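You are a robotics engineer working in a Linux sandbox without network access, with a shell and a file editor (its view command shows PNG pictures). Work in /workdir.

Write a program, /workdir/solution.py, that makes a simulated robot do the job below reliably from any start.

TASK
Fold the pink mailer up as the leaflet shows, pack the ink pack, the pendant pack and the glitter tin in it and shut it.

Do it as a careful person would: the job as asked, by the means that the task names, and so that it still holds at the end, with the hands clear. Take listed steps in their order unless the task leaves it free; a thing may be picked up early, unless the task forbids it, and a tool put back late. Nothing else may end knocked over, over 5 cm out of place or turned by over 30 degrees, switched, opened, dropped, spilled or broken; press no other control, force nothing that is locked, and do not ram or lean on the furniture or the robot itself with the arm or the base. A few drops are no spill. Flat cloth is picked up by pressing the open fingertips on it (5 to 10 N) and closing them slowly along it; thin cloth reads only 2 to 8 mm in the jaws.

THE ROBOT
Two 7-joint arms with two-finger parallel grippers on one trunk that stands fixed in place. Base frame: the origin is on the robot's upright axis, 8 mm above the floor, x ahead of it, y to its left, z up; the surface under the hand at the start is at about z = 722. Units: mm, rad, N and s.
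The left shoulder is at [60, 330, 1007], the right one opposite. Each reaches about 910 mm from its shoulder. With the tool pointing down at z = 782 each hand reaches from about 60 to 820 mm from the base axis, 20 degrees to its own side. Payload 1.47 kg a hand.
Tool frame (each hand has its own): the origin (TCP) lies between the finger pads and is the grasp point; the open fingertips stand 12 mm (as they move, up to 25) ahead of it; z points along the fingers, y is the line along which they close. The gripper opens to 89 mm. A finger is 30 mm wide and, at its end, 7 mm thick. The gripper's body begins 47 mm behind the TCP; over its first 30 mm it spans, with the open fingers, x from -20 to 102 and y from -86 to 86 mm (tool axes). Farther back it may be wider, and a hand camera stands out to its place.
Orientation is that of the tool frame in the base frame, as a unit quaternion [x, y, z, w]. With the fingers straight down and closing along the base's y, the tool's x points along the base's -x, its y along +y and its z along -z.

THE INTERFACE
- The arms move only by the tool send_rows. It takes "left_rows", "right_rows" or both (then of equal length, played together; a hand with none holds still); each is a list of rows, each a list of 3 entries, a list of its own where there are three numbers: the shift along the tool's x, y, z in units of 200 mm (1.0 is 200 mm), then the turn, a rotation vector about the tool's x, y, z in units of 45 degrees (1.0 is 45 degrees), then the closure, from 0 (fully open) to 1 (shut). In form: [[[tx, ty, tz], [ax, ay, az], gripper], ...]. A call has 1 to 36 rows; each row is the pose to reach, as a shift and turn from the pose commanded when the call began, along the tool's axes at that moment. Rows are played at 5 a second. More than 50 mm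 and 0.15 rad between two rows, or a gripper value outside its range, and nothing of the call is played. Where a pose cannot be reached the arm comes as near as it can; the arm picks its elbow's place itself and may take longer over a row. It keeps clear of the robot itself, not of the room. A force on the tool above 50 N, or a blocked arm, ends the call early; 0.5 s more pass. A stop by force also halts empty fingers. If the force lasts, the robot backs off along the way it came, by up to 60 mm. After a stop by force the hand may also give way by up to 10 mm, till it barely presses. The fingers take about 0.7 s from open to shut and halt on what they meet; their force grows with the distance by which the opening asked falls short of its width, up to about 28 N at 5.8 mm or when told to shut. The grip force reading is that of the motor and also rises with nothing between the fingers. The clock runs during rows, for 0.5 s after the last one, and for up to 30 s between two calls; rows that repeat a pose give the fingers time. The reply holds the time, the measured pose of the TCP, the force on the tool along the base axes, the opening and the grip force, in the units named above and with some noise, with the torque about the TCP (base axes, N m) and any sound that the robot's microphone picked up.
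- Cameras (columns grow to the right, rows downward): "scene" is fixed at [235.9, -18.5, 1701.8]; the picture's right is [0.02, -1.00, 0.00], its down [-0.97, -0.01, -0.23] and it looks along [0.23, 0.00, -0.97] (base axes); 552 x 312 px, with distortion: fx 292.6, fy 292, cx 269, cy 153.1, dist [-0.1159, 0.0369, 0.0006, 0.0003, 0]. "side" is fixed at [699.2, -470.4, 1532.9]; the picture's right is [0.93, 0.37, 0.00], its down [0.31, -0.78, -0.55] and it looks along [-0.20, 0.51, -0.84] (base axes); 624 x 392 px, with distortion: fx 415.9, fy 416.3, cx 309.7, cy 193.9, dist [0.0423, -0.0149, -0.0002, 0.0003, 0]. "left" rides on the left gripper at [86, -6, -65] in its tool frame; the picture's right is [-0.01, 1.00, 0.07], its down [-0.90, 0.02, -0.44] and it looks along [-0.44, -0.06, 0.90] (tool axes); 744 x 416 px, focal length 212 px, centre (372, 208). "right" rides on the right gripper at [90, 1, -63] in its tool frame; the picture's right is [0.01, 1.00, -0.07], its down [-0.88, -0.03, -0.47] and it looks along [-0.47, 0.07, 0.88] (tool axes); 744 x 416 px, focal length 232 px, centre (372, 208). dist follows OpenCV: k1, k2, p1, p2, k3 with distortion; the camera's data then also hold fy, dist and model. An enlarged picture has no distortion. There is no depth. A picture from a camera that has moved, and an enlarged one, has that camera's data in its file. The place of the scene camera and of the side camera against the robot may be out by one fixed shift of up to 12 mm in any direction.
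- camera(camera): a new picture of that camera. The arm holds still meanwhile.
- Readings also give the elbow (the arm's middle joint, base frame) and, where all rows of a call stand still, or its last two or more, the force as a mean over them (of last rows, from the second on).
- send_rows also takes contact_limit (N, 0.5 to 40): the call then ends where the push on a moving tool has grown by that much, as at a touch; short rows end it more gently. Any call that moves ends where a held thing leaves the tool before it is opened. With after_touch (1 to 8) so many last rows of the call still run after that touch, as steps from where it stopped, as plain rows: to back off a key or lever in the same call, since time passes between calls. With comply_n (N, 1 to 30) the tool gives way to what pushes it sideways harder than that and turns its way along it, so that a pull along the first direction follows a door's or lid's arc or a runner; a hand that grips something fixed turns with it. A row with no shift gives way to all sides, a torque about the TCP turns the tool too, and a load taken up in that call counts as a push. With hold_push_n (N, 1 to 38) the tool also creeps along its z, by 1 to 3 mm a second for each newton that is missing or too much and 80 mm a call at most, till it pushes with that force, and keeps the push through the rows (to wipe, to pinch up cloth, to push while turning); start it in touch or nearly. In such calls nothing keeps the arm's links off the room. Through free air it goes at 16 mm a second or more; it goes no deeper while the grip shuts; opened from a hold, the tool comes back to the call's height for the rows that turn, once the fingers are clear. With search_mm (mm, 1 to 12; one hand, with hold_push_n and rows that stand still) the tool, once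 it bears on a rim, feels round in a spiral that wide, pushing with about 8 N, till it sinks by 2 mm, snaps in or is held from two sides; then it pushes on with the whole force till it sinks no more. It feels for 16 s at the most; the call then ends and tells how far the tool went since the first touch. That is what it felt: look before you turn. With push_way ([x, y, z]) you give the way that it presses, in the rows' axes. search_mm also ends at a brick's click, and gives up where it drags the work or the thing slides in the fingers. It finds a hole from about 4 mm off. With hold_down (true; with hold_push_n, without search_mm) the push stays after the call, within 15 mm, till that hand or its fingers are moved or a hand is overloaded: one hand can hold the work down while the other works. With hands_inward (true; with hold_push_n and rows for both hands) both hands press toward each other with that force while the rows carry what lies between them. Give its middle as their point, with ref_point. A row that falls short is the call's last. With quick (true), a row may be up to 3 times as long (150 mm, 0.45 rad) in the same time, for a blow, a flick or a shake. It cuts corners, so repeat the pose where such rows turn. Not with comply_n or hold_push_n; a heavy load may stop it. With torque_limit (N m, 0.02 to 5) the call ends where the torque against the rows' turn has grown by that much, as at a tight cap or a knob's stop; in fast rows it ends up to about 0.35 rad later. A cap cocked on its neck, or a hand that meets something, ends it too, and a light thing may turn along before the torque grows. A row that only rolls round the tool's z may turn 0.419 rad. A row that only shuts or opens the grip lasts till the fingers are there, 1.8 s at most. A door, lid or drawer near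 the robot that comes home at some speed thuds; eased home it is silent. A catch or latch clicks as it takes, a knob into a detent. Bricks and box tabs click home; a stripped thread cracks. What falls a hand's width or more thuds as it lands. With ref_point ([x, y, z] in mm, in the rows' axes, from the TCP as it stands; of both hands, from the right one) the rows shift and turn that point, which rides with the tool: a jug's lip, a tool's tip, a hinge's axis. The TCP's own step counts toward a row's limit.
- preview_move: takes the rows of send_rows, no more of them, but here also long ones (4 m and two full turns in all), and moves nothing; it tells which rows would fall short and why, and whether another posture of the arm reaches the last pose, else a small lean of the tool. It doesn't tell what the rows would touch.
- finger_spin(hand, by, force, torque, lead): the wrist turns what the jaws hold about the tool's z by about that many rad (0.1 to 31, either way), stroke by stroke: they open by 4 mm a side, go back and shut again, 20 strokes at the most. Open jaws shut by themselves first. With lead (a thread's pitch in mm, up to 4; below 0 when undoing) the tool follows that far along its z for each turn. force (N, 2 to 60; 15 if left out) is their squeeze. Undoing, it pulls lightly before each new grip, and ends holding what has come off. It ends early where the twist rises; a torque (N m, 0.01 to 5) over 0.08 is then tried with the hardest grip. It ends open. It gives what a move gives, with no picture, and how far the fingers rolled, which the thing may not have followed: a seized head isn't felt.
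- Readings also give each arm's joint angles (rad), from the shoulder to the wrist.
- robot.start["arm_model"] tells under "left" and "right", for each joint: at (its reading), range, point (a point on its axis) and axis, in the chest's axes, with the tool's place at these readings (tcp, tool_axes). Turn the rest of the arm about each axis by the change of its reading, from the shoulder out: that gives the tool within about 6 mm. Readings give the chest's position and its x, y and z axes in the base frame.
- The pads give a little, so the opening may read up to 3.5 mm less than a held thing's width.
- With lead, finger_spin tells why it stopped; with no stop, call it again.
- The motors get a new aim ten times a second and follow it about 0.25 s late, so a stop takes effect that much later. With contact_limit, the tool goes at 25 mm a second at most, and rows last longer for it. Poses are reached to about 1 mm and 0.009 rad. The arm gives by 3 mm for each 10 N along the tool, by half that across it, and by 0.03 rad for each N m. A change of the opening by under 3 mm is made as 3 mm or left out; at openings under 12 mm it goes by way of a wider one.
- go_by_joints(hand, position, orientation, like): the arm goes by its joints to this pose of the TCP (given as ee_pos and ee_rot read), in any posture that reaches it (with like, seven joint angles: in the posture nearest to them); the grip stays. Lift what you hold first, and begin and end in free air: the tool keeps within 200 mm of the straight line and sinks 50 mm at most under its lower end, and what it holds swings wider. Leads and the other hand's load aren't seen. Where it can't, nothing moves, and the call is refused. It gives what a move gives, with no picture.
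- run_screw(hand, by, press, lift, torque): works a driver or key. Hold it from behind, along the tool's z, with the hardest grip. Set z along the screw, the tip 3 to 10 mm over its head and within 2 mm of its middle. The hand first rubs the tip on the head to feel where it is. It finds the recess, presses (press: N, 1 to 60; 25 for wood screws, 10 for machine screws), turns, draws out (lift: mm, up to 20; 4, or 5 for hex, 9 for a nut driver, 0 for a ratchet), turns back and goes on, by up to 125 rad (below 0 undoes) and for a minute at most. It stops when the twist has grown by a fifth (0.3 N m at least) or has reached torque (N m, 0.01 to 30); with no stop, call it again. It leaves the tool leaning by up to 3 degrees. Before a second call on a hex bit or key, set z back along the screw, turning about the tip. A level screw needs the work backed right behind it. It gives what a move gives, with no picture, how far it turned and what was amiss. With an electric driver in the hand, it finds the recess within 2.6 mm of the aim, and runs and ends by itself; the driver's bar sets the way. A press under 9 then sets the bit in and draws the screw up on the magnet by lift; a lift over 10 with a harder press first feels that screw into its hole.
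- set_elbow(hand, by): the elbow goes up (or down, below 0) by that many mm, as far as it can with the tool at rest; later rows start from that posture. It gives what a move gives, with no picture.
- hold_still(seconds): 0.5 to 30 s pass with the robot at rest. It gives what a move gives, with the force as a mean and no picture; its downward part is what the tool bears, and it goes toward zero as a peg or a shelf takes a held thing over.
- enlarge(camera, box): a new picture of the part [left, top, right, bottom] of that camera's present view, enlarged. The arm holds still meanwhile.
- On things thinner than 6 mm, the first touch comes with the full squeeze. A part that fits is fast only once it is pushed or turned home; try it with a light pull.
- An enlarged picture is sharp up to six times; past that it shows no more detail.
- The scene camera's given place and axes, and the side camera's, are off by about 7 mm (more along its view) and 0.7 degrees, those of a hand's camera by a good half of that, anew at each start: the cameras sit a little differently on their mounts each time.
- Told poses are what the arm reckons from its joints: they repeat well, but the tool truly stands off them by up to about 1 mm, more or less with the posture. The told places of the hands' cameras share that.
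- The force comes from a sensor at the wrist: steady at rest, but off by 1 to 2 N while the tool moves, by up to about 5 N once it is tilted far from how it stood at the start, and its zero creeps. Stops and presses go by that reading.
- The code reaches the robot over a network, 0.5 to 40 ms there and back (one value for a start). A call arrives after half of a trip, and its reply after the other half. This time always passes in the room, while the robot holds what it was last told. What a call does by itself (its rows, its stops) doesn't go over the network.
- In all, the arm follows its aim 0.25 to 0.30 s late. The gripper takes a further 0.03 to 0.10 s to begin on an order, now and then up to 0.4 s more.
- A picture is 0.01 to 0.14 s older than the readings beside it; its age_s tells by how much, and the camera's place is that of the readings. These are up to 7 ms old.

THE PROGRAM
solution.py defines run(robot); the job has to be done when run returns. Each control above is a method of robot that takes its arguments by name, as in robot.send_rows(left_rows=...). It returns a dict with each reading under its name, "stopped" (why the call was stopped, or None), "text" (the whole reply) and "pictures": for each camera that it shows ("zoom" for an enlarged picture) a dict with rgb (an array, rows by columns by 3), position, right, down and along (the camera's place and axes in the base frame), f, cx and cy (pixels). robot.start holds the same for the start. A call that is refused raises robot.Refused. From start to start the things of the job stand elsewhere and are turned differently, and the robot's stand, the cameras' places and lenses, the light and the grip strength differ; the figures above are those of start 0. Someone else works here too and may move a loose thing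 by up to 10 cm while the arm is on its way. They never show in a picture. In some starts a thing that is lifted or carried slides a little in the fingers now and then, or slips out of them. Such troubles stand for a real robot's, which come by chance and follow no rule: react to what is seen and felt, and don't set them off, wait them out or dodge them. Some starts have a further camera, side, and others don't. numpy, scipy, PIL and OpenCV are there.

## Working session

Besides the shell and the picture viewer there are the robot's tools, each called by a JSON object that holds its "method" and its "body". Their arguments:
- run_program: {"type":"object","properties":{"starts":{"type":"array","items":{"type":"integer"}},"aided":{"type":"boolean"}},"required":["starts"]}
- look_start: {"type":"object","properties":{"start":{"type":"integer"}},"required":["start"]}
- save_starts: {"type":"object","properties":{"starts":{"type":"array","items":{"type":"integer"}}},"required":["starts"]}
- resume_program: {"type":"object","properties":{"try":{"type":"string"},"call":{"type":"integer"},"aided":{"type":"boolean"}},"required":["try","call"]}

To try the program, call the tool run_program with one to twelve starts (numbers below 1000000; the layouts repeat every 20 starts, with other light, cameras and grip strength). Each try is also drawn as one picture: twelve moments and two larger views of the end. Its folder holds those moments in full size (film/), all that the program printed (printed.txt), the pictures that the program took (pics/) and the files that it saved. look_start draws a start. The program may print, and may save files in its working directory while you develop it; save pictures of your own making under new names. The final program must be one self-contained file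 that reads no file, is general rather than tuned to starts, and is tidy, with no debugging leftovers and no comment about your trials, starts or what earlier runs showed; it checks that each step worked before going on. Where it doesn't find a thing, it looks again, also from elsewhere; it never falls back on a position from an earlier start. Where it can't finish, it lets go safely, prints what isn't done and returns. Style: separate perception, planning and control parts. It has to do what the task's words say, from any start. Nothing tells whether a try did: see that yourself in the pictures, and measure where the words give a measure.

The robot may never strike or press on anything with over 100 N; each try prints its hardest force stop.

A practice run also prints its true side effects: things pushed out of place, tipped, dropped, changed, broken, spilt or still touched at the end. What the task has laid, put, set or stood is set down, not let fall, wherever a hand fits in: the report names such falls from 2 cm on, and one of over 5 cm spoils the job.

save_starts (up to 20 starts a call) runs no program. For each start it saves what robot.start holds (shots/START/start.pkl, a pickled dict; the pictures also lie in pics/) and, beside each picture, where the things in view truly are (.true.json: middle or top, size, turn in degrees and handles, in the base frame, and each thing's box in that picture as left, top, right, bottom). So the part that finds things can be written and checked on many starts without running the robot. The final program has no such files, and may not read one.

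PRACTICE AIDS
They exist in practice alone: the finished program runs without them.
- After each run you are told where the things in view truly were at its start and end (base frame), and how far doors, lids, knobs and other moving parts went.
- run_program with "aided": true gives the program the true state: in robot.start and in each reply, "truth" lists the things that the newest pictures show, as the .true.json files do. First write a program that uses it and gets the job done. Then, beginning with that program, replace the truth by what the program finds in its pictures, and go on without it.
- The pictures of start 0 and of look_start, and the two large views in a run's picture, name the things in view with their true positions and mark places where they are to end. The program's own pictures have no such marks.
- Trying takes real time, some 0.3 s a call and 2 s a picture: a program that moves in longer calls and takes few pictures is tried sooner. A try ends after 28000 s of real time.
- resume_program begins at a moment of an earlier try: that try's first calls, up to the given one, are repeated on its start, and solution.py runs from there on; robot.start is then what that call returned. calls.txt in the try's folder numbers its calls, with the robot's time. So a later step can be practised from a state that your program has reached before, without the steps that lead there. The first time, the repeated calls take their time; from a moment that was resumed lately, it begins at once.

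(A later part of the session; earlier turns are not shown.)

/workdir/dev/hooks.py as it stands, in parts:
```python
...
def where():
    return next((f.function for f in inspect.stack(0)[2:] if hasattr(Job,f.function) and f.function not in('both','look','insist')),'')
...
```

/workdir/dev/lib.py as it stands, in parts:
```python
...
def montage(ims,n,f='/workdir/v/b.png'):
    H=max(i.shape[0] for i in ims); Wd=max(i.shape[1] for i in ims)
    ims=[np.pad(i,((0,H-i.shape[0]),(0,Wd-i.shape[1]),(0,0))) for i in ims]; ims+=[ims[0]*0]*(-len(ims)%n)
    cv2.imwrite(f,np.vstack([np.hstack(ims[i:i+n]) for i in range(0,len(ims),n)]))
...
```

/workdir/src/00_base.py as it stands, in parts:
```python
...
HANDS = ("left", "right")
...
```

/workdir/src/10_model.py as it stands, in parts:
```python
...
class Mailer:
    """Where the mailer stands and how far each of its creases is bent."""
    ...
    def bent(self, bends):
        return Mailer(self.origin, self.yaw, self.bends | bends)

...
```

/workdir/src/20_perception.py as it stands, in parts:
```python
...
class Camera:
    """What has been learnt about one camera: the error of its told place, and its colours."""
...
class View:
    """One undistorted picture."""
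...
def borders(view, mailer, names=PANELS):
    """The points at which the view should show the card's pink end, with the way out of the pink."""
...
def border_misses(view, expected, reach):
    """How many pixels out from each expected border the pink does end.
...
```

```bash
cd /workdir && cat src/50_job.py; cat dev/hooks.py dev/build.py dev/lg.py dev/lib.py
```

```text
# ======================================================================== the job

class Job:
    """The leaflet's steps. The first hand lifts the front wall while the second holds the blank."""

    def __init__(self, robot):
        self.robot, self.rig = robot, Rig(robot)
        self.cameras = {name: Camera(name) for name in ("scene",) + HANDS}
        self.first, self.second = self.rig.hands.values()

    def stages(self):
        return [("finding the blank", self.survey),
                ("raising the front wall", self.raise_front_wall),
                ("creasing the back wall", self.crease_back_wall),
                ("raising the back wall", self.raise_back_wall),
                ("folding the ears in", self.fold_ears),
                ("raising the side walls", self.raise_side_walls),
                ("locking the first side wall", self.lock_first_side),
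                ("locking the second side wall", self.lock_second_side),
                ("packing the things", self.pack_things),
                ("bending the flap and the wings", self.bend_lid_flaps),
                ("shutting the lid", self.shut_lid)]

    # -------------------------------------------------------------------- looking

    @property
    def mailer(self):
        return self.rig.frame

    def view(self, name, points=None):
        """A new picture; with points, of the part that shows them."""
        whole = self.robot.start["pictures"][name]
        size = vec(*np.shape(whole["rgb"])[1::-1])
        box = [0, 0, *size]
        if points is not None:
            pixels = View(self.cameras[name], whole).project(points)[0]
            box = [*(pixels.min(0) - 12).clip(0, size - 40), *(pixels.max(0) + 12).clip(40, size)]
        picture = self.robot.enlarge(camera=name, box=[int(edge) for edge in box])["pictures"]["zoom"]
        return View(self.cameras[name], picture, self.rig.bodies())

    def views(self, expected=None):
        outlines = self.mailer.outlines() + self.mailer.bent(expected or {}).outlines()
        return [self.view("scene", np.vstack(outlines))] + [self.view(name) for name in HANDS]

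    def look(self, expected=None):
        """Finds the mailer anew; tells how its creases stand."""
        expected = expected or {}
        views = self.views(expected)
        found = track(views, self.mailer, expected)
        if confidence(views, found) < 0.5:
            views.append(self.view("scene"))
            rough = sweep_for_mailer(views[-1], self.mailer.bent(expected), 130, self.mailer.yaw + steps(-36, 36, 3))[1]
            again = track(views, Mailer(rough.origin, rough.yaw, self.mailer.bends), expected)
            found = max(found, again, key=lambda mailer: confidence(views, mailer))
            if confidence(views, found) < 0.25:
                raise Trouble("the cameras don't show the mailer as it should stand")
        self.rig.frame = found
        return found.bends

    def insist(self, action, failure, tries=3):
        """Repeats an action till it tells that it worked."""
        if not any(action() for _ in range(tries)):
            raise Trouble(failure)

    def both(self, *poses):
        self.rig.move({self.first: poses, self.second: poses}, step=45, swing=8.5)

    # -------------------------------------------------------------------- 1: the flat blank

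    def survey(self):
        views = [self.view(name) for name in self.cameras]
        below_hands = (self.first.aim.tip + self.second.aim.tip) / 2 - W * 270
        score, self.rig.frame = sweep_for_mailer(views[0], Mailer(below_hands, 0), 300, steps(-60, 60, 3))
        if score < 0.1:
            raise Trouble("the scene camera doesn't show the blank")
        self.both(*(moved(pose, w=50) for pose in rolling(-120, 0)))
        views += [self.view(name) for name in HANDS]
        self.both(resting(90))
        views += [self.view(name) for name in self.cameras] + [self.view("scene", np.vstack(self.mailer.outlines()))]
        self.rig.frame = sweep_for_mailer(views[5], self.mailer, 130, self.mailer.yaw + steps(-30, 30, 2))[1]
        for view in views[3:6]:
            learn_colours(view, self.mailer)
        self.rig.frame = calibrate(views, self.mailer, 30)
        if self.mailer.local(np.zeros(3))[1] < 0:
            self.first, self.second = self.second, self.first
        probe = standing(15, 20, lean(90))
        self.rig.move({self.first: rolling(0, -180), self.second: [moved(probe, w=w) for w in (150, 80, 25)]}, 45, 8.5)
        if not self.second.touch(moved(probe, w=-20), 4):
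            raise Trouble("the table is not where the cameras show it")
        height = self.second.reached.tip[2] - CARD
        self.rig.frame = calibrate(views, Mailer(self.mailer.origin + W * height, self.mailer.yaw), 0.05)
        self.second.rise(40)

    # -------------------------------------------------------------------- 2: front and back walls

    def pin(self, hand, pose, force, brace=0):
        """Holds the card down, and again if it has been moved meanwhile."""
        def attempt():
            hand.pin(pose, force, brace)
            self.look()
            if np.linalg.norm(hand.reached.tip - pose.tip) < 12:
                return True
            hand.rise(90)
            return False
        self.insist(attempt, "the card could not be held down")

    def raise_front_wall(self):
        hand, helper = self.first, self.second
        self.pin(helper, standing(15, 20, lean(90, 22), OPEN), 32, 4)
        hand.go(edge_pose(-1, -10, 50, 0, 0))
        self.look()
        self.insist(lambda: self.lift_front_edge(hand), "the front edge could not be lifted", 5)
        helper.rise(30)
        self.pin(helper, standing(35, 60, lean(90, 22)), 32, 4)
        self.insist(lambda: self.push_front_wall(hand), "the front wall does not stay up")
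        hand.go(moved(hand.pose, u=-15, w=110))
        hand.go(*rolling(-180, 90), swing=8.5)
        helper.rise(35)

    def lift_front_edge(self, hand):
        start = edge_pose(-1, -4, -2.5, -2, 4)
        hand.go(moved(start, w=28), moved(start, w=6))
        hand.go(start, step=2)
        pose = start
        while -hand.force[0] < 7 + 0.5 * max(0, hand.force[2]) and pose.tip[0] < start.tip[0] + 18:
            pose = moved(pose, u=1.5, w=-0.5 * (hand.force[2] < 5))
            hand.go(pose, step=1)
        edge = hand.reached.tip[0] - start.tip[0] - 4
        drag, slip, rise = edge_lift(edge, pose.tip[0] - hand.reached.tip[0])
        hand.go(*drag, *slip, step=2, swing=1.8)
        hand.go(*rise, step=5)
        hand.go(*(moved(pose, u=-3) for pose in rise[::-2]), edge_pose(1, -8, 8, 0, 0), edge_pose(1, -12, 50, 0, 0))
        return self.look({"front": 21})["front"] > 14

    def push_front_wall(self, hand):
        path = [front_wall_push(angle) for angle in steps(max(14, self.mailer.bends["front"] - 8), 148, 8)]
        hand.go(moved(path[0], u=-18, w=30), moved(path[0], u=-18, w=20), moved(path[0], u=-16), moved(path[0], u=-16))
        hand.go(*path, step=9)
        hand.go(*(front_wall_push(angle) for angle in steps(140, 50, 15)))
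        return self.look({"front": 80, "left front ear": -9, "right front ear": -9})["front"] > 62

    def grip_front_wall(self, hand):
        def attempt():
            above, low = around_front_wall(self.mailer.bends["front"])
            hand.go(above, low)
            hand.go(moved(FRONT_GRIP, u=-1.5, gap=18), *[FRONT_GRIP] * 3, moved(FRONT_GRIP, w=-2))
            self.look({"front": 90})
            if 1.5 < hand.reached.gap < 6 and np.linalg.norm(hand.reached.tip - FRONT_GRIP.tip) < 12:
                return True
            self.leave_front_wall(hand)
            return False
        self.insist(attempt, "the front wall could not be gripped")

    def leave_front_wall(self, hand, rests_at=71):
        hand.go(*[moved(hand.pose, u=-2, gap=44)] * 2)
        hand.go(*around_front_wall(rests_at)[::-1])
        self.look({"front": rests_at})

    def crease_back_wall(self):
        hand, helper = self.first, self.second

        def attempt():
            self.pin(helper, standing(108, 60, lean(90, 20, -12)), 28)
            self.grip_front_wall(hand)
            hand.go(*(floor_swing(angle) for angle in [*steps(5, 82, 5), *steps(75, 40, 7)]))
            helper.rise(30)
            helper.go(at(120, 90, 100, helper.pose.axes), at(120, 250, 170, helper.pose.axes), resting(90))
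            hand.go(*(floor_swing(angle) for angle in steps(35, 0, 5)))
            return self.look({"back": 27})["back"] > 12
        self.insist(attempt, "the back wall does not take a crease", 1)
        self.leave_front_wall(hand)

    def raise_back_wall(self):
        hand, helper = self.first, self.second
        hold = standing(0, 215, lean(90, 25), OPEN)
        helper.go(at(-60, 100, 125, hold.axes), moved(hold, w=115))
        self.pin(helper, hold, 20)

        def attempt():
            slope = self.mailer.bends["back"] + 0.65 * self.mailer.bends["lid"]
            path = [lid_sweep(angle) for angle in steps(slope, 152, 4)]
            hand.go(moved(path[0], u=30, v=60, back=90), moved(path[0], u=20, back=60), moved(path[0], u=18))
            hand.go(*path, step=16)
            hand.go(*(lid_sweep(angle) for angle in steps(146, 56, 7)))
            hand.go(moved(hand.pose, v=70, back=60), resting(90))
            return self.look({"back": 67, "lid": 0})["back"] > 58
        self.insist(attempt, "the back wall does not stay up")
        helper.rise(115)

    # -------------------------------------------------------------------- 3: ears

    def fold_ears(self):
        for hand in (self.first, self.second):
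            self.grip_front_wall(hand.other)
            self.insist(lambda: self.fold_back_ear(hand), "a back ear does not stay in")
            self.insist(lambda: self.fold_front_ear(hand), "a front ear does not stay in")
            if hand is self.first:
                self.leave_front_wall(self.second)
                self.second.go(at(0, 220, 130, lean(90, 25)))

    def fold_back_ear(self, hand):
        ear = f"{hand.name} back ear"
        path = [back_ear_sweep(angle, self.mailer.bends["back"]) for angle in steps(0, 172, 10)]
        if self.mailer.bends[ear] < 45:
            hand.go(at(125, 230, 110, path[0].axes, 0), at(125, 152, 28, path[0].axes), *path[:4], step=25)
        else:
            hand.go(moved(path[4], back=90))
        hand.go(*path[4:], *path[-2:6:-1], step=14)
        hand.go(moved(hand.pose, back=100))
        return self.look({ear: 86})[ear] > 76

    def fold_front_ear(self, hand):
        ear = f"{hand.name} front ear"
        path = [front_ear_sweep(angle) for angle in steps(self.mailer.bends[ear] - 22, 172, 10)]
        hand.go(moved(path[0], v=10, w=68), path[0])
        hand.go(*path, *(front_ear_sweep(angle) for angle in steps(160, 85, 15)), step=14)
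        hand.go(moved(hand.pose, v=20, w=80), at(-20, 190, 140, lean(90, 20)))
        return self.look({ear: 87})[ear] > 76

    # -------------------------------------------------------------------- 4: outer side walls

    def raise_side_walls(self):
        self.crease_side(self.second)
        self.second.go(at(-40, 230, 150, lean(45, 20)), at(-60, 170, 140, lean(90, 20)))
        self.leave_front_wall(self.first)
        self.first.go(at(-20, 230, 150, lean(90, 20)))
        self.grip_front_wall(self.second)
        self.crease_side(self.first)

    def crease_side(self, hand):
        helper, wall = hand.other, f"{hand.name} outer"

        def attempt():
            grip, under = moved(FRONT_GRIP, w=-2), side_raise(12)
            hand.go(at(-20, 300, 120, under.axes, 0))
            helper.go(tilted(grip), step=5, swing=1.5)
            hand.go(moved(under, v=35), under)
            helper.go(grip, step=5, swing=1.5)
            hand.go(*(side_raise(angle) for angle in steps(15, 95, 4)))
            hand.go(*(side_raise(angle) for angle in steps(88, 28, 10)), moved(side_raise(28), v=45, w=15),
                    at(-30, 280, 150, lean(0, 20, 18)))
            return self.look({wall: 41})[wall] > 25
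        self.insist(attempt, "a side wall does not take a crease")

    # -------------------------------------------------------------------- 5: inner side walls

    def lock_first_side(self):
        hand, helper = self.first, self.second
        self.leave_front_wall(helper)
        helper.go(on_ears(112, OPEN, -10), on_ears(84, OPEN))
        helper.go(*(on_ears(*pair) for pair in ((75, OPEN), (71, 87), (68, 80), (65, 73), (63, 66), (62, 66))), step=1.5)
        helper.press(12)
        self.look({"front": 90, "back": 90})
        self.start_roll(hand)
        helper.go(on_ears(66, 66, -2), step=2)
        self.finish_roll(hand)
        self.grip_side_wall(hand)
        helper.rise(30)
        helper.go(moved(helper.pose, u=-30, w=30, gap=20), at(-30, 220, 150, lean(45, 15, 10)), at(-30, 280, 150, lean(0, 20, 18), 0))

    def lock_second_side(self):
        self.look({"front": 88, "back": 88})
        self.start_roll(self.second)
        self.finish_roll(self.second)
        self.both(*[moved(SIDE_GRIP, gap=35)] * 2)
        self.both(moved(SIDE_GRIP, u=-25, w=75), resting(0))

    def start_roll(self, hand):
        first = max(12, self.mailer.bends[f"{hand.name} outer"] - 12)
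        hand.go(moved(side_raise(first), v=45, w=15), side_raise(first))
        hand.go(*(side_raise(angle) for angle in steps(first, 90, 7)))
        hand.go(*(side_roll(angle) for angle in steps(10, 60, 5)), step=4, swing=2)

    def finish_roll(self, hand):
        hand.go(*(side_roll(angle) for angle in steps(70, 175, 5)), step=4, swing=2)
        for _ in range(6):
            hand.go(*(side_pinch(width, 0) for width in (20, 13, 11, 11)))
            if hand.reached.gap < 11:
                break
            hand.go(*(side_pinch(width, width) for width in (30, 36, 36)))
        else:
            raise Trouble("an inner wall's tabs do not reach their slots")
        hand.go(*[moved(side_pinch(SIDE_WALL, 13), w=0.5)] * 2)
        hand.go(moved(SIDE_GRIP, gap=13), step=4)
        hand.go(*[moved(SIDE_GRIP, gap=10)] * 3)
        hand.touch(moved(SIDE_GRIP, w=-21, gap=10), 28)
        hand.go(moved(SIDE_GRIP, w=-6, gap=10), moved(SIDE_GRIP, gap=35), moved(SIDE_GRIP, gap=35))
        outer, ledge, inner = (f"{hand.name} {name}" for name in ("outer", "ledge", "inner"))
        self.rig.frame = self.mailer.bent({outer: 90, ledge: 90, inner: 90})
        self.look()

    def grip_side_wall(self, hand):
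        hand.go(moved(SIDE_GRIP, gap=35), moved(SIDE_GRIP, gap=15), SIDE_GRIP, SIDE_GRIP)
        if not 6 < hand.reached.gap < 13:
            raise Trouble("the side wall could not be gripped")

    # -------------------------------------------------------------------- packing

    def pack_things(self):
        for thing in THINGS:
            self.insist(lambda: self.pack(thing), f"the {thing.name} could not be packed", 5)

    def find_things(self):
        middle = self.mailer.world((150, 0, 0))
        corners = self.mailer.world(raised(rectangle(-150, 480, -480, 450), 0))
< truncated lines 306-307 >
...) for view in views), key=lambda seen: seen.score)
                for thing in THINGS}

    def pack(self, thing):
        self.look()
        sightings = self.find_things()
        seen = sightings.pop(thing)
        if seen.score < 0.45:
            raise Trouble(f"the {thing.name} is nowhere to be seen")
        hand = self.rig.hands["left" if self.mailer.local(seen.foot)[1] > 0 else "right"]
        neighbours = [((hand.mirror @ self.mailer.local(other.foot))[:2], np.hypot(kind.length, kind.width) / 2)
                      for kind, other in sightings.items() if other.score > 0.45]
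        packed = self.pick_up(hand, thing, seen, neighbours) and self.set_in(hand, thing)
        hand.go(resting(0, OPEN))
        return packed

    def pick_up(self, hand, thing, seen, neighbours):
        hand.go(holding(*TURNING_PLACE, 110, 0, OPEN))
        wrist = np.degrees(hand.reading("joint angles")[6])
        rolls, roll = (-160 - wrist, 160 - wrist), 0.0

        def place():
            return (hand.mirror @ self.mailer.local(seen.foot))[:2], (seen.yaw - self.mailer.yaw) * SIDE[hand.name]

        roll = choose_roll(thing, *place(), rolls, BLANK.bent(self.mailer.bends), neighbours)
        hand.go(*(holding(*TURNING_PLACE, 90, angle) for angle in steps(0, roll, 60)), holding(*place()[0], 60, roll))
        for _ in range(3):
            before, seen = seen, spot_thing(self.view(hand.name), thing, seen.foot, 110, 1)
            if seen.score < 0.5:
                break
            roll += wrap(place()[1] - roll, thing.period) * (thing.period > 45)
            if np.linalg.norm(seen.foot - before.foot) < 15:
                hand.go(holding(*place()[0], 25, roll, thing.width + 24), holding(*place()[0], 0, roll), step=15)
                hand.go(*[moved(hand.pose, gap=gap) for gap in (thing.width + 8, *[thing.width - 10] * 3)])
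                break
            hand.go(holding(*place()[0], 60, roll))
        hand.go(holding(*hand.pose.tip[:2], 28, roll), step=15)
        hand.go(*(holding(*TURNING_PLACE, 28, angle) for angle in steps(roll, 0, 60)))
        return abs(hand.reached.gap - thing.width) < 8

    def set_in(self, hand, thing):
        u, v, push = BERTHS[thing.name]
        v, width = v * SIDE[hand.name], hand.reached.gap
        hand.go(holding(u - 10, 260, 28, 0), holding(u - 10, 195, 28, 0))
        self.look()
        hand.go(holding(u - 10, 175, 82, 0), holding(u - 6, v, 82, 0), holding(u, v, 60, 0), holding(u, v, 12, 0))
        if hand.reached.gap < thing.width - 8:
            hand.go(holding(u - 6, v, 90, 0))
            return False
        hand.touch(holding(u, v, 0, 0), 3)
        hand.go(*[moved(hand.pose, gap=width + 9)] * 2)
        hand.go(holding(u, v, 28, 0), step=15)
        if push is not None:
            front = u - thing.length / 2 - FINGER
            hand.go(holding(u, v, 28, 0, 24), holding(front - 2, v, 28, 0), holding(front - 2, v, 8, 0))
            hand.go(at(push - FINGER * cos(25), v, 13, lean(0, 0, 25)), step=6)
        hand.go(holding(u - 10, v, 40, 0), holding(u - 10, v, 100, 0))
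        return True

    # -------------------------------------------------------------------- 6: tuck flap and wings

    def bend_lid_flaps(self):
        hand, helper = self.second, self.first
        self.look()
        helper.go(moved(SIDE_GRIP, u=-25, w=75, gap=35))
        self.grip_side_wall(helper)
        self.insist(lambda: self.bend_flap(hand), "the tuck flap does not take a crease")
        self.insist(lambda: self.sweep_wing(hand), "a wing does not take a crease")
        self.pinch_wing(hand, 65, 70)
        hand.go(wing_pinch(68, 45, along=70), step=6)
        hand.go(wing_pinch(165, 55, along=70), at(-40, 190, 150, lean(90, 20)))
        self.look({f"{hand.name} wing": 100})
        helper.go(*[moved(SIDE_GRIP, gap=35)] * 2)
        helper.go(moved(SIDE_GRIP, u=-25, w=75, gap=35), at(-20, 210, 150, lean(45, 30, 10)))
        self.grip_front_wall(hand)
        self.insist(lambda: self.sweep_wing(helper), "a wing does not take a crease")

    def bend_flap(self, hand):
        hand.go(at(0, 220, 200, lean(45, 30, 10)), moved(flap_fork(0, 36), back=110))
        bends = self.look()
        first, lid = bends["flap"], 180 - bends["back"] - bends["lid"]
        hand.go(moved(flap_fork(first, 36, lid), back=70), flap_fork(first, 36, lid))
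        hand.go(*(flap_fork(angle, 6.2, lid) for angle in [first, first, *steps(first, 132, 5)]))
        hand.go(*(flap_fork(angle, 6.2, lid) for angle in steps(125, 65, 10)), *[flap_fork(65, 36, lid)] * 2)
        hand.go(moved(flap_fork(65, 36, lid), back=130), at(40, 230, 190, lean(90, 55)))
        return self.look({"flap": 67})["flap"] > 50

    def sweep_wing(self, hand):
        wing = f"{hand.name} wing"
        path = [wing_sweep(angle) for angle in steps(-20, 120, 10)]
        hand.go(moved(path[0], v=75, w=25), path[0])
        hand.go(*path, step=9)
        hand.go(at(35, 160, 140, path[-1].axes), at(35, 200, 170, path[-1].axes))
        return self.look({wing: 56})[wing] > 35

    def pinch_wing(self, hand, v, along):
        hand.go(*(wing_pinch(depth, 48, along=along) for depth in (175, 160)))
        hand.go(wing_pinch(80, 48, along=along), wing_pinch(v, 45, along=along), step=12)
        hand.go(wing_pinch(v, 25, along=along), *[moved(wing_pinch(v, 8.8, along=along), gap=0)] * 2, step=4)

    # -------------------------------------------------------------------- 7: the lid

    def shut_lid(self):
        hand, carrier = self.second, self.first

        def carried(slope):
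            return moved(wing_pinch(73, 8.8, slope), gap=0)

        self.pinch_wing(carrier, 73, 86)
        self.rig.frame = self.mailer.bent({f"{carrier.name} wing": 172})
        self.leave_front_wall(hand, 89)
        hand.go(at(-60, 200, 240, lean(90, 15), OPEN))
        carrier.go(*(carried(slope) for slope in steps(90, 40, 5)), step=9)
        self.look({"lid": 50})
        start = flap_tuck(40, 50, OPEN)
        hand.go(moved(start, w=50), start)
        hand.go(*(flap_tuck(40, bend, ramp(bend, (67, OPEN), (113, 76))) for bend in steps(60, 113, 10)), step=4)
        slopes = steps(38, 21, 2)
        self.rig.move({hand: [flap_tuck(slope, 113, 76) for slope in slopes], carrier: [carried(slope) for slope in slopes]})
        carrier.go(*[wing_pinch(73, 14, 21)] * 3)
        carrier.go(wing_pinch(150, 14, 21, 110), step=10)
        hand.go(lid_press(20, 62, 84), lid_press(10, 68, OPEN), lid_press(3, 72, OPEN), step=3)
        hand.touch(moved(lid_press(0, 72, OPEN), w=-8), 15)
        hand.rise(70)
        self.both(resting(90))
        self.rig.frame = self.mailer.bent({"flap": 89, f"{carrier.name} wing": 100})
        if self.look({"lid": 91})["lid"] < 85:
            raise Trouble("the lid does not stay shut")


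def run(robot):
    job = Job(robot)
    stages = job.stages()
    for index, (name, stage) in enumerate(stages):
        try:
            stage()
        except (Trouble, robot.Refused) as trouble:
            print(f"Stopped while {name}: {trouble}.")
            print("Not done:", ", ".join(name for name, _ in stages[index:]))
            return
    print("The mailer is folded, packed and shut.")


# ---- dev hooks
import pickle, base64, traceback, time, inspect
LOG=open('log.txt','w')
def log(*a): print(*a,file=LOG,flush=True)
f1=lambda v: ','.join('%.1f'%a for a in v)
f0=lambda v: ','.join('%.0f'%a for a in v)
TRUE={'front wall':'front','back wall':'back','lid':'lid','tuck flap':'flap'}
for _h in HANDS: TRUE|={f'{_h} {a}':f'{_h} {b}' for a,b in(('front ear',)*2,('back ear',)*2,('outer wall','outer'),('wall top','ledge'),('inner wall','inner'),('lid wing','wing'))}
SH={v:''.join(w[0] for w in k.split()).upper() for k,v in TRUE.items()}
class Spy:
    def __init__(s,robot,n=0,start=None):
        s.r,s.n,s.T,s.Refused,s.D=robot,n,{},robot.Refused,[]; s.start=dict(robot.start)
        if start: s.start['pictures']={c:dict(p,rgb=np.zeros(p['rgb'],np.uint8)) for c,p in start.items()}
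    def __getattr__(s,name):
        def call(**k):
            s.n+=1; r=getattr(s.r,name)(**k)
            for t in r.get('truth') or []: s.T[t['name'].replace('pink mailer ','')]=t
            return r
        return call
def where():
    return next((f.function for f in inspect.stack(0)[2:] if hasattr(Job,f.function) and f.function not in('both','look','insist')),'')
def _play(self,hands,rows,options,_f=Rig.play):
    try: return _f(self,hands,rows,options)
    finally:
        r=self.readings; extra=[l for l in r['text'].split('\n') if not l.startswith(('time_s','left_','right_','chest','stopped in','left joints allow','right joints allow'))]
        st=r['stopped'] or ''; st='TOUCH' if 'as much as was asked' in st else st.replace('the held thing left the tool; the commanded pose is now the measured one','LEFT')[:120]
        for h,p in zip(hands,rows[-1]):
            e=h.reached.tip-h.to_own(p).tip
            log(f"  #{self.robot.n} {where()} {h.name[0]}",f0(h.reached.tip),*(['e',f1(e)] if abs(e).max()>1.5 else []),'F',f0(h.force),*(['gap',h.reading('finger_gap')] if .5<h.reading('finger_gap')<88 else []),*(['oF',f0(h.other.force)] if abs(h.other.force).max()>3 else []),st,' '.join(extra)[:200])
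Rig.play=_play
def _view(self,name,points=None,_f=Job.view):
    v=_f(self,name,points); v.n=self.robot.n; return v
Job.view=_view
def report(job,tag):
    T=job.robot.T; m=job.mailer; out=[]
    if 'pink mailer' in T:
        t=T['pink mailer']; out=['err',f1(-m.local(vec(*t['centre']))[:2]),'%.1f'%wrap(m.yaw-t['yaw']-90,180)]
    tr={TRUE[k]:t.get('now') for k,t in T.items() if k in TRUE}
    log(f'#{job.robot.n} LOOK {tag}',f0(m.origin),'%.1f'%m.yaw,*out,*[f"{SH[k]}={b:.0f}"+(f"/{tr[k]:.0f}" if tr.get(k) is not None else '') for k,b in m.bends.items() if k in SH and (k in job.exp or abs(b-(b if tr.get(k) is None else tr[k]))>4.5)])
def slim(v): return dict(cam=v.camera.name,n=v.n,parts=v.robot_parts,pic=dict(position=v.position,right=v.axes[:,0],down=v.axes[:,1],along=v.axes[:,2],f=v.f,cx=v.centre[0]+.5,cy=v.centre[1]+.5))
def _views(self,expected=None,_f=Job.views):
    self.vs=_f(self,expected); return self.vs
Job.views=_views
mstate=lambda m:(m.origin,m.yaw,dict(m.bends))
def _look(self,expected=None,*a,_f=Job.look,**k):
    self.robot.T.clear(); before=mstate(self.mailer); self.exp=expected or {}
    try: return _f(self,expected,*a,**k)
    finally:
        report(self,where()+' c%.2f'%confidence(self.vs,self.mailer))
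        self.robot.D.append(dict(n=self.robot.n,where=where(),before=before,expected=self.exp,after=mstate(self.mailer),views=[slim(v) for v in self.vs],truth=dict(self.robot.T)))
Job.look=_look
def _stages(self,_f=Job.stages):
    def wrapped(i,name,fn):
        def go():
            log(f'== {i} {name} call {self.robot.n} t={self.rig.readings["time_s"]} first={self.first.name}')
            STATES[i]=dict(n=self.robot.n,m=mstate(self.mailer),first=self.first.name,cams={k:dict(vars(c)) for k,c in self.cameras.items()},aims={k:tuple(h.aim) for k,h in self.rig.hands.items()},
                readings={k:v for k,v in self.rig.readings.items() if k not in('pictures','truth','arm_model')},start={c:dict(p,rgb=p['rgb'].shape) for c,p in self.robot.start['pictures'].items()})
            if i>=LAST: raise SystemExit
            try: fn()
            except Exception: log(traceback.format_exc()[-600:]); raise
            if i==0: self.exp={}; report(self,'survey'); log('  ',self.robot.T.get('pink mailer',{}).get('foot_top_z'),*[f1(c.error) for c in self.cameras.values()])
        return name,go
    if RESUME:
        S=RESUME; self.rig.frame=Mailer(*S['m']); self.first=self.rig.hands[S['first']]; self.second=self.first.other
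        for k,c in S['cams'].items(): vars(self.cameras[k]).update(c)
        for k,a in S['aims'].items(): self.rig.hands[k].aim=Pose(*a)
    return [wrapped(i,*s) for i,s in enumerate(_f(self)) if i>=FIRST]
Job.stages=_stages
STATES={}
def run(robot,_f=run):
    global RESUME
    RESUME=RESUME and pickle.loads(base64.b64decode(RESUME))
    spy=Spy(robot,RESUME['n'],RESUME['start']) if RESUME else Spy(robot)
    if RESUME: spy.start|=RESUME['readings']
    try: _f(spy)
    except SystemExit: pass
    except Exception: log(traceback.format_exc()[-600:])
    pickle.dump((STATES,spy.D),open('data.pkl','wb'))
"""build.py final | dev [last_stage] | resume RUN STAGE [last_stage]"""
import sys,glob,pickle,base64
src='\n\n'.join(open(f).read() for f in sorted(glob.glob('/workdir/src/*.py'))); a=sys.argv[1:]
if a[0]!='final':
    src+=open('/workdir/dev/hooks.py').read()
    if a[0]=='dev': src+=f"RESUME=None; FIRST=0; LAST={a[1] if len(a)>1 else 99}\n"
    else:
        S=pickle.load(open(f'/workdir/runs/{a[1]}/data.pkl','rb'))[0][int(a[2])]; print('call',S['n'])
        src+=f"RESUME={base64.b64encode(pickle.dumps(S))!r}; FIRST={a[2]}; LAST={a[3] if len(a)>3 else 99}\n"
compile(src,'solution.py','exec'); open('/workdir/solution.py','w').write(src)
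"""lg.py RUN[_startS] [from_stage [to_stage]] [-a]: looks and stops (or all lines)"""
import sys,glob
a=[x for x in sys.argv[1:] if x!='-a']; lo=int(a[1]) if len(a)>1 else 0; hi=int(a[2]) if len(a)>2 else 99
for d in sorted(glob.glob(f'/workdir/runs/{a[0]}'+('' if '_' in a[0] else '_*'))):
    print('#####',d[14:]); st=0
    for l in open(d+'/log.txt'):
        l=l.rstrip()
        if l.startswith('=='): st=int(l.split()[1])
        if l.strip().startswith(('File','~','^','raise','Traceback','return')) or not l: continue
        if lo<=st<=hi and ('-a' in sys.argv or not l.startswith('  #') or any(k in l for k in('reach','heard')) or ('stopped' in l and 'LEFT' not in l)): print(l.strip()[:170])
"""exec the src modules into this namespace + debugging helpers"""
import glob,pickle,json,time,sys
for _f in sorted(glob.glob('/workdir/src/*.py')): exec(compile(open(_f).read(),_f,'exec'))
np.set_printoptions(precision=2,suppress=True,linewidth=200)
def overlay(view,m,k=1.):
    im=cv2.resize(np.uint8(view.rgb[...,::-1]*np.where(view.robot[...,None],(1,.8,.6),1)),None,fx=k,fy=k,interpolation=cv2.INTER_CUBIC if k>1 else cv2.INTER_AREA)
    b=borders(view,m); ms=border_misses(view,b,3)
    for p,d in zip(b.pixel,ms):
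        if not np.isnan(d): cv2.circle(im,tuple(np.int32(((p+.5)*k-.5)*16)),16,(0,255,0) if abs(d)<1.5 else (0,255,255) if np.isfinite(d) else (255,0,0),-1,cv2.LINE_AA,4)
    return im
def montage(ims,n,f='/workdir/v/b.png'):
    H=max(i.shape[0] for i in ims); Wd=max(i.shape[1] for i in ims)
    ims=[np.pad(i,((0,H-i.shape[0]),(0,Wd-i.shape[1]),(0,0))) for i in ims]; ims+=[ims[0]*0]*(-len(ims)%n)
    cv2.imwrite(f,np.vstack([np.hstack(ims[i:i+n]) for i in range(0,len(ims),n)]))
def parts_of(r):
    out=[]
    for h in HANDS:
        R=Rotation.from_quat(r[h+'_ee_rot']).as_matrix(); t=vec(*r[h+'_ee_pos'])+R[:,2]*TIP
        out+=[block_points(b)@R.T+t for b in hand_blocks(min(89,max(0,r[h+'_finger_gap'])))]
    return out
```

```bash
cd /workdir && sed -n 300,312p src/50_job.py; ls runs | tail -12; python3 dev/lg.py 036_start1 3 -a; python3 dev/lg.py 036_start18 1 -a | tail -20
```

```text
        for thing in THINGS:
            self.insist(lambda: self.pack(thing), f"the {thing.name} could not be packed", 5)

    def find_things(self):
        middle = self.mailer.world((150, 0, 0))
        corners = self.mailer.world(raised(rectangle(-150, 480, -480, 450), 0))
        views = [self.view("scene", corners)] + [self.view(name) for name in HANDS]
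        return {thing: max((spot_thing(view, thing, middle, 480, 3) for view in views), key=lambda seen: seen.score)
                for thing in THINGS}

    def pack(self, thing):
        self.look()
        sightings = self.find_things()
033_start15
033_start18
033_start3
033_start5
035_start1
035_start12
035_start15
035_start18
036_start1
036_start10
036_start15
036_start18
##### 036_start1
== 3 raising the back wall call 85 t=102.3 first=right
#86 raise_back_wall l -1,195,113 F -1,0,1
#87 pin l -0,197,-1 F -1,-0,2
#88 pin l 0,197,-2 F -6,-1,20
#89 pin l -0,197,-2 e 2.9,0.3,0.0 F -3,-1,20
#92 LOOK pin c0.83 401,-0,727 -5.2 err 1.1,0.8 -0.2
#93 raise_back_wall r 281,108,57 F 1,-1,-0 oF -2,-1,19
#94 raise_back_wall r -62,108,87 F 3,-1,2 oF -3,-1,19
#95 raise_back_wall r 196,108,134 F 0,-1,-1 oF -3,-1,20
#96 raise_back_wall r -21,250,189 F 0,-0,-0 oF -3,-1,20
#99 LOOK raise_back_wall c0.90 400,-0,727 -5.6 err 0.6,0.8 0.4 BW=64 L=7
#100 raise_back_wall l -3,197,12 e -1.6,0.4,-7.9 F -1,-0,1
#101 raise_back_wall l -2,196,113 F -1,-0,0
== 4 folding the ears in call 101 t=130.5 first=right
#102 grip_front_wall l -91,45,39 F -1,0,1 gap 43.9
#103 grip_front_wall l -70,45,39 e 1.3,-0.3,3.4 F -4,2,12 gap 2.9
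#106 LOOK grip_front_wall c0.89 401,-0,727 -5.7 err 0.8,0.9 0.3 FW=90/90
#107 fold_back_ear r 67,153,25 F 2,-0,-0 oF -3,2,10
#108 fold_back_ear r 46,142,30 F 1,-0,-0 oF -4,3,12
#109 fold_back_ear r 25,202,107 F 1,-1,-0 oF -3,2,10
#112 LOOK fold_back_ear c0.88 401,0,727 -6.0 err -0.3,2.0 0.0 RBE=83/84
#113 fold_front_ear r -103,140,37 F -0,-0,0 oF -4,1,11
#114 fold_front_ear r -33,131,36 F -0,-0,-0 oF -2,2,8
#115 fold_front_ear r -20,190,140 F 1,-1,0 oF -2,2,10
#118 LOOK fold_front_ear c0.88 402,0,727 -5.4 err -0.0,1.3 -0.4 RFE=3/85
#119 fold_front_ear r -100,143,37 F 0,-0,0 oF -2,2,8
#120 fold_front_ear r -33,131,36 F -0,-1,-0 oF -2,1,8
#121 fold_front_ear r -20,190,139 F 1,0,-1 oF -1,1,6
#124 LOOK fold_front_ear c0.86 402,0,727 -5.6 err 0.6,1.2 0.4 RFE=3/87
#125 fold_front_ear r -101,142,37 F -0,-0,-0 oF -1,0,7
#126 fold_front_ear r -33,131,36 F 0,-0,0 oF -3,1,8
#127 fold_front_ear r -20,189,140 F 0,-0,-0 oF -1,0,4
#130 LOOK fold_front_ear c0.87 400,0,727 -5.6 err 0.3,1.3 0.4 RFE=2/88
try: fn()
self.insist(lambda: self.fold_front_ear(hand), "a front ear does not stay in")
<run_path>.Trouble: a front ear does not stay in
##### 036_start18
== 1 raising the front wall call 15 t=23.3 first=right
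#16 pin l 15,1,-2 F -0,-0,-0
#17 pin l 17,1,-4 e 2.1,0.1,-2.0 F -10,-3,32
#18 pin l 15,1,-4 e 5.1,1.3,-0.0 F -2,-3,30
#21 LOOK pin c0.86 420,78,727 -34.4 err 0.3,-0.9 -0.4
#22 raise_front_wall r -133,71,71 e 31.1,50.6,33.4 F 0,0,-0 oF -2,-2,30  right hand out of reach, approached as far as the arm can: row 7 (row 7: the arm would meet the o
played = self.play(hands, rows[:self.ROWS], options)
try: return _f(self,hands,rows,options)
<run_path>.Trouble: right hand out of reach, approached as far as the arm can: row 7 (row 7: the arm would meet the other arm; short by 29.0 mm and 0.0 rad)
```

```bash
cd /workdir && cat dev/e10.py; ls runs/036_start1 runs/036_start1/pics | tail -30; ls runs/036_start1/film; nproc; free -g
```

```text
def run(robot):
    x=X(robot)
    def LK(t): x.look('scene',(60,0,60),200,t); x.setbox()
    LK('')
    def P(th):
        f=lambda a,b: np.interp(th,[100,128],[a,b])
        r=f(155,58); R=rot([0,1,0],f(0,15))@rot([1,0,0],-f(35,10))@DN(90)
        n=A(np.sin(rad(th)),0,-np.cos(rad(th)))
        off=abs(n@R[:,0])*15+abs(n@R[:,1])*6+1.5
        return (A(71.4+r*np.cos(rad(th)),f(110,40),1.5+r*np.sin(rad(th)))+n*off,R,1)
    x.go('left',(P(56)[0]+A(0,80,0),))
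    for top in(150,157,163):
        w=[P(t) for t in list(range(56,top-1,4))+[top]]
        x.go('left',*w,tag='in'); x.look('scene',(60,0,30),70)
        x.go('left',*w[::-2],w[0]); LK(f'rel{top}')
    x.go('left',(x.tip('left')[0]+A(0,110,20),)); LK('done')
124_zoom.json
124_zoom.png
125_zoom.json
125_zoom.png
126_zoom.json
126_zoom.png
131_zoom.json
131_zoom.png
132_zoom.json
132_zoom.png
133_zoom.json
133_zoom.png
138_zoom.json
138_zoom.png
139_zoom.json
139_zoom.png
140_zoom.json
140_zoom.png
145_zoom.json
145_zoom.png
146_zoom.json
146_zoom.png
147_zoom.json
147_zoom.png
152_zoom.json
152_zoom.png
153_zoom.json
153_zoom.png
154_zoom.json
154_zoom.png
00_0s.png
01_17s.png
02_34s.png
03_45s.png
04_56s.png
05_76s.png
06_92s.png
07_106s.png
08_120s.png
09_134s.png
10_163s.png
11_175s.png
2
               total        used        free      shared  buff/cache   available
Mem:               3           0           3           0           0           3
Swap:              0           0           0
```

```bash
cd /workdir && tail -8 runs/036_start1/calls.txt | cut -c1-200; ls runs/036_start1/pics | wc -l; ls runs/036_start1/pics | head -30 | tr '\n' ' '; for s in 10 15; do python3 dev/lg.py 036_start$s 1; done; cat runs/036_start1/printed.txt | tail -5; ls runs/036_start1
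```

```text
123 165.0 s enlarge
124 165.1 s enlarge
125 167.1 s send_rows
126 173.0 s send_rows
127 174.6 s send_rows
128 174.6 s enlarge
129 174.6 s enlarge
130 174.6 s enlarge
122
000_left.json 000_left.png 000_right.json 000_right.png 000_scene.json 000_scene.png 000_side.json 000_side.png 001_zoom.json 001_zoom.png 002_zoom.json 002_zoom.png 003_zoom.json 003_zoom.png 006_zoom.json 006_zoom.png 007_zoom.json 007_zoom.png 009_zoom.json 009_zoom.png 010_zoom.json 010_zoom.png 011_zoom.json 011_zoom.png 012_zoom.json 012_zoom.png 022_zoom.json 022_zoom.png 023_zoom.json 023_zoom.png ##### 036_start10
== 1 raising the front wall call 15 t=22.8 first=right
#21 LOOK pin c0.86 431,62,736 -14.0 err -0.7,-1.8 0.0
#25 LOOK raise_front_wall c0.78 430,63,736 -13.9 err -1.2,-1.4 0.1
#44 LOOK lift_front_edge c0.81 435,63,736 -13.6 err -0.6,-0.6 0.4 FW=25/25
#53 LOOK pin c0.83 432,64,736 -13.7 err -1.1,-1.1 0.3
#59 LOOK push_front_wall c0.90 433,64,736 -13.7 err -0.2,-1.2 0.3 FW=71/70 LFE=-1/-1 RFE=-2/-1
== 2 creasing the back wall call 64 t=82.6 first=right
#70 LOOK pin c0.90 429,65,736 -13.4 err 0.1,-0.9 -0.4
#75 LOOK grip_front_wall c0.87 429,65,736 -13.4 err 0.5,-0.6 -0.4 FW=91/90
#83 LOOK crease_back_wall c0.81 431,66,736 -13.8 err 0.4,0.4 0.2 BW=26/26
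#88 LOOK leave_front_wall c0.82 431,65,736 -13.3 err 0.3,0.4 -0.3 FW=70/70
== 3 raising the back wall call 88 t=105.4 first=right
#95 LOOK pin c0.85 431,65,736 -13.3 err 0.5,-0.1 -0.3
#102 LOOK raise_back_wall c0.88 430,65,736 -13.6 err 0.4,-0.4 0.4 BW=64 L=7
== 4 folding the ears in call 104 t=133.3 first=right
#109 LOOK grip_front_wall c0.85 430,65,736 -13.7 err 0.0,-0.6 0.3 FW=91/90
#115 LOOK fold_back_ear c0.86 431,67,736 -13.5 err 0.1,0.8 -0.5 RBE=83/83
#121 LOOK fold_front_ear c0.85 432,67,736 -13.5 err -0.4,0.6 -0.5 RFE=8/84
#127 LOOK fold_front_ear c0.86 431,67,736 -13.7 err 0.3,0.6 0.3 RFE=62/86
#133 LOOK fold_front_ear c0.84 431,66,736 -13.6 err 0.3,0.3 0.4 RFE=62/88
try: fn()
self.insist(lambda: self.fold_front_ear(hand), "a front ear does not stay in")
<run_path>.Trouble: a front ear does not stay in
##### 036_start15
== 1 raising the front wall call 15 t=22.9 first=left
#21 LOOK pin c0.82 459,-84,722 21.3 err 0.2,-0.1 0.3
#25 LOOK raise_front_wall c0.78 458,-85,722 21.2 err -0.7,-0.3 0.2
#45 LOOK lift_front_edge c0.81 464,-84,722 20.9 err -0.1,-0.6 -0.1 FW=24/24
#54 LOOK pin c0.83 460,-85,722 21.1 err 0.4,-0.3 0.1
#60 LOOK push_front_wall c0.90 462,-85,722 21.2 err 0.5,-0.2 0.2 FW=71/70 LFE=-1/-1 RFE=0/-1
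== 2 creasing the back wall call 65 t=82.7 first=left
#71 LOOK pin c0.90 457,-86,722 20.9 err 0.2,-0.4 -0.1
#76 LOOK grip_front_wall c0.84 458,-86,722 20.8 err 0.4,-0.4 -0.2 FW=91/90
#84 LOOK crease_back_wall c0.83 459,-86,722 20.6 err 0.9,-0.7 -0.4 BW=27/26
#89 LOOK leave_front_wall c0.82 460,-86,722 20.4 err 0.7,0.0 0.4 FW=70/70
== 3 raising the back wall call 89 t=106.2 first=left
#96 LOOK pin c0.81 460,-86,722 20.4 err 0.8,0.2 -0.6
#103 LOOK raise_back_wall c0.88 459,-86,722 20.7 err 0.1,-0.1 -0.3 BW=64 L=7
== 4 folding the ears in call 105 t=133.2 first=left
#110 LOOK grip_front_wall c0.88 460,-85,722 20.4 err 0.4,-0.6 0.4 FW=90/90
#116 LOOK fold_back_ear c0.90 461,-86,722 20.7 err 1.0,-1.2 -0.3 LBE=83/83
#122 LOOK fold_front_ear c0.87 461,-85,722 20.9 err 0.6,-0.8 -0.1 LFE=69/82
#128 LOOK fold_front_ear c0.86 461,-85,722 20.9 err 0.3,-1.2 -0.1 LFE=69/85
#134 LOOK fold_front_ear c0.86 461,-85,722 20.9 err 0.2,-1.2 -0.1 LFE=69/87
try: fn()
self.insist(lambda: self.fold_front_ear(hand), "a front ear does not stay in")
<run_path>.Trouble: a front ear does not stay in
Stopped while folding the ears in: a front ear does not stay in.
Not done: folding the ears in, raising the side walls, locking the first side wall, locking the second side wall, packing the things, bending the flap and the wings, shutting the lid
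calls.txt
data.pkl
film
film.png
log.txt
pics
printed.txt
solution.py
```

View /workdir/runs/036_start1/film/11_175s.png

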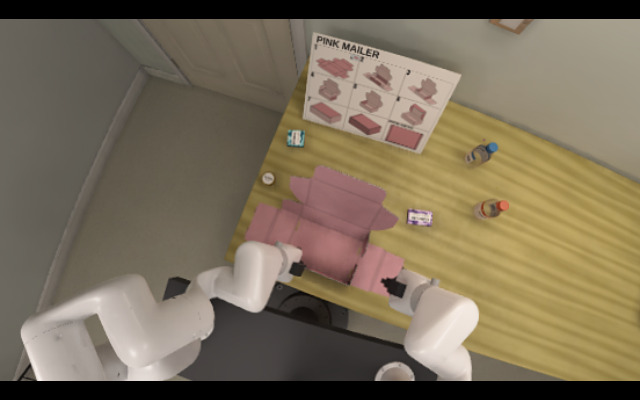

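```bash
cd /workdir && cat >> dev/lib.py <<'EOF'
def overlay(view,m,k=1.):
    im=cv2.resize(np.uint8(view.rgb[...,::-1]*np.where(np.isnan(view.clear),(1,.8,.6),1)),None,fx=k,fy=k,interpolation=cv2.INTER_CUBIC if k>1 else cv2.INTER_AREA)
    if m is None: return im
    b=borders(view,m); ms=border_misses(view,b,3)
    for p,d,s in zip(b.pixel,ms,b.scale):
        if not np.isnan(d): cv2.circle(im,tuple(np.int32(((p+.5)*k-.5)*16)),24,(0,255,0) if abs(d)<1.5*max(1,s) else (0,255,255) if np.isfinite(d) else (255,0,0),-1,cv2.LINE_AA,4)
    return im
class Run:
    def __init__(s,name):
        s.d=f'/workdir/runs/{name}/'; s.S,s.L=pickle.load(open(s.d+'data.pkl','rb'))
        ns=[int(l.split()[0]) for l in open(s.d+'calls.txt') if l.split()[-1]=='enlarge']
        fs=sorted(glob.glob(s.d+'pics/*_zoom.png'),key=lambda f:int(f.split('/')[-1].split('_')[0]))
        s.f=dict(zip(ns[::-1],fs[::-1])); s.cams={}
        for k,c in s.S[max(s.S)]['cams'].items(): s.cams[k]=Camera(k); vars(s.cams[k]).update(c)
    def view(s,v): return View(s.cams[v['cam']],dict(v['pic'],rgb=cv2.imread(s.f[v['n']])[...,::-1]),v['parts'])
    def look(s,n):
        l=next(l for l in s.L if l['n']==n); return l,[s.view(v) for v in l['views']]
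TRUE={'front wall':'front','back wall':'back','lid':'lid','tuck flap':'flap'}
for _h in HANDS: TRUE|={f'{_h} {a}':f'{_h} {b}' for a,b in(('front ear',)*2,('back ear',)*2,('outer wall','outer'),('wall top','ledge'),('inner wall','inner'),('lid wing','wing'))}
def tb(l): return {TRUE[k]:t['now'] for k,t in l['truth'].items() if k in TRUE and t.get('now') is not None}
EOF
cat > dev/see.py <<'EOF'
"""see.py RUN_startS N [t|n]: the views of a look with the found (or true, or no) borders"""
exec(open('/workdir/dev/lib.py').read())
r=Run(sys.argv[1]); l,vs=r.look(int(sys.argv[2])); m=Mailer(*l['after'])
if 't' in sys.argv[3:]: m=m.bent(tb(l))
if 'n' in sys.argv[3:]: m=None
montage([overlay(v,m,min(1.3,416/v.rgb.shape[0])) for v in vs],2)
EOF
python3 dev/see.py 036_start1 118 t
```

```text
(no output)
```

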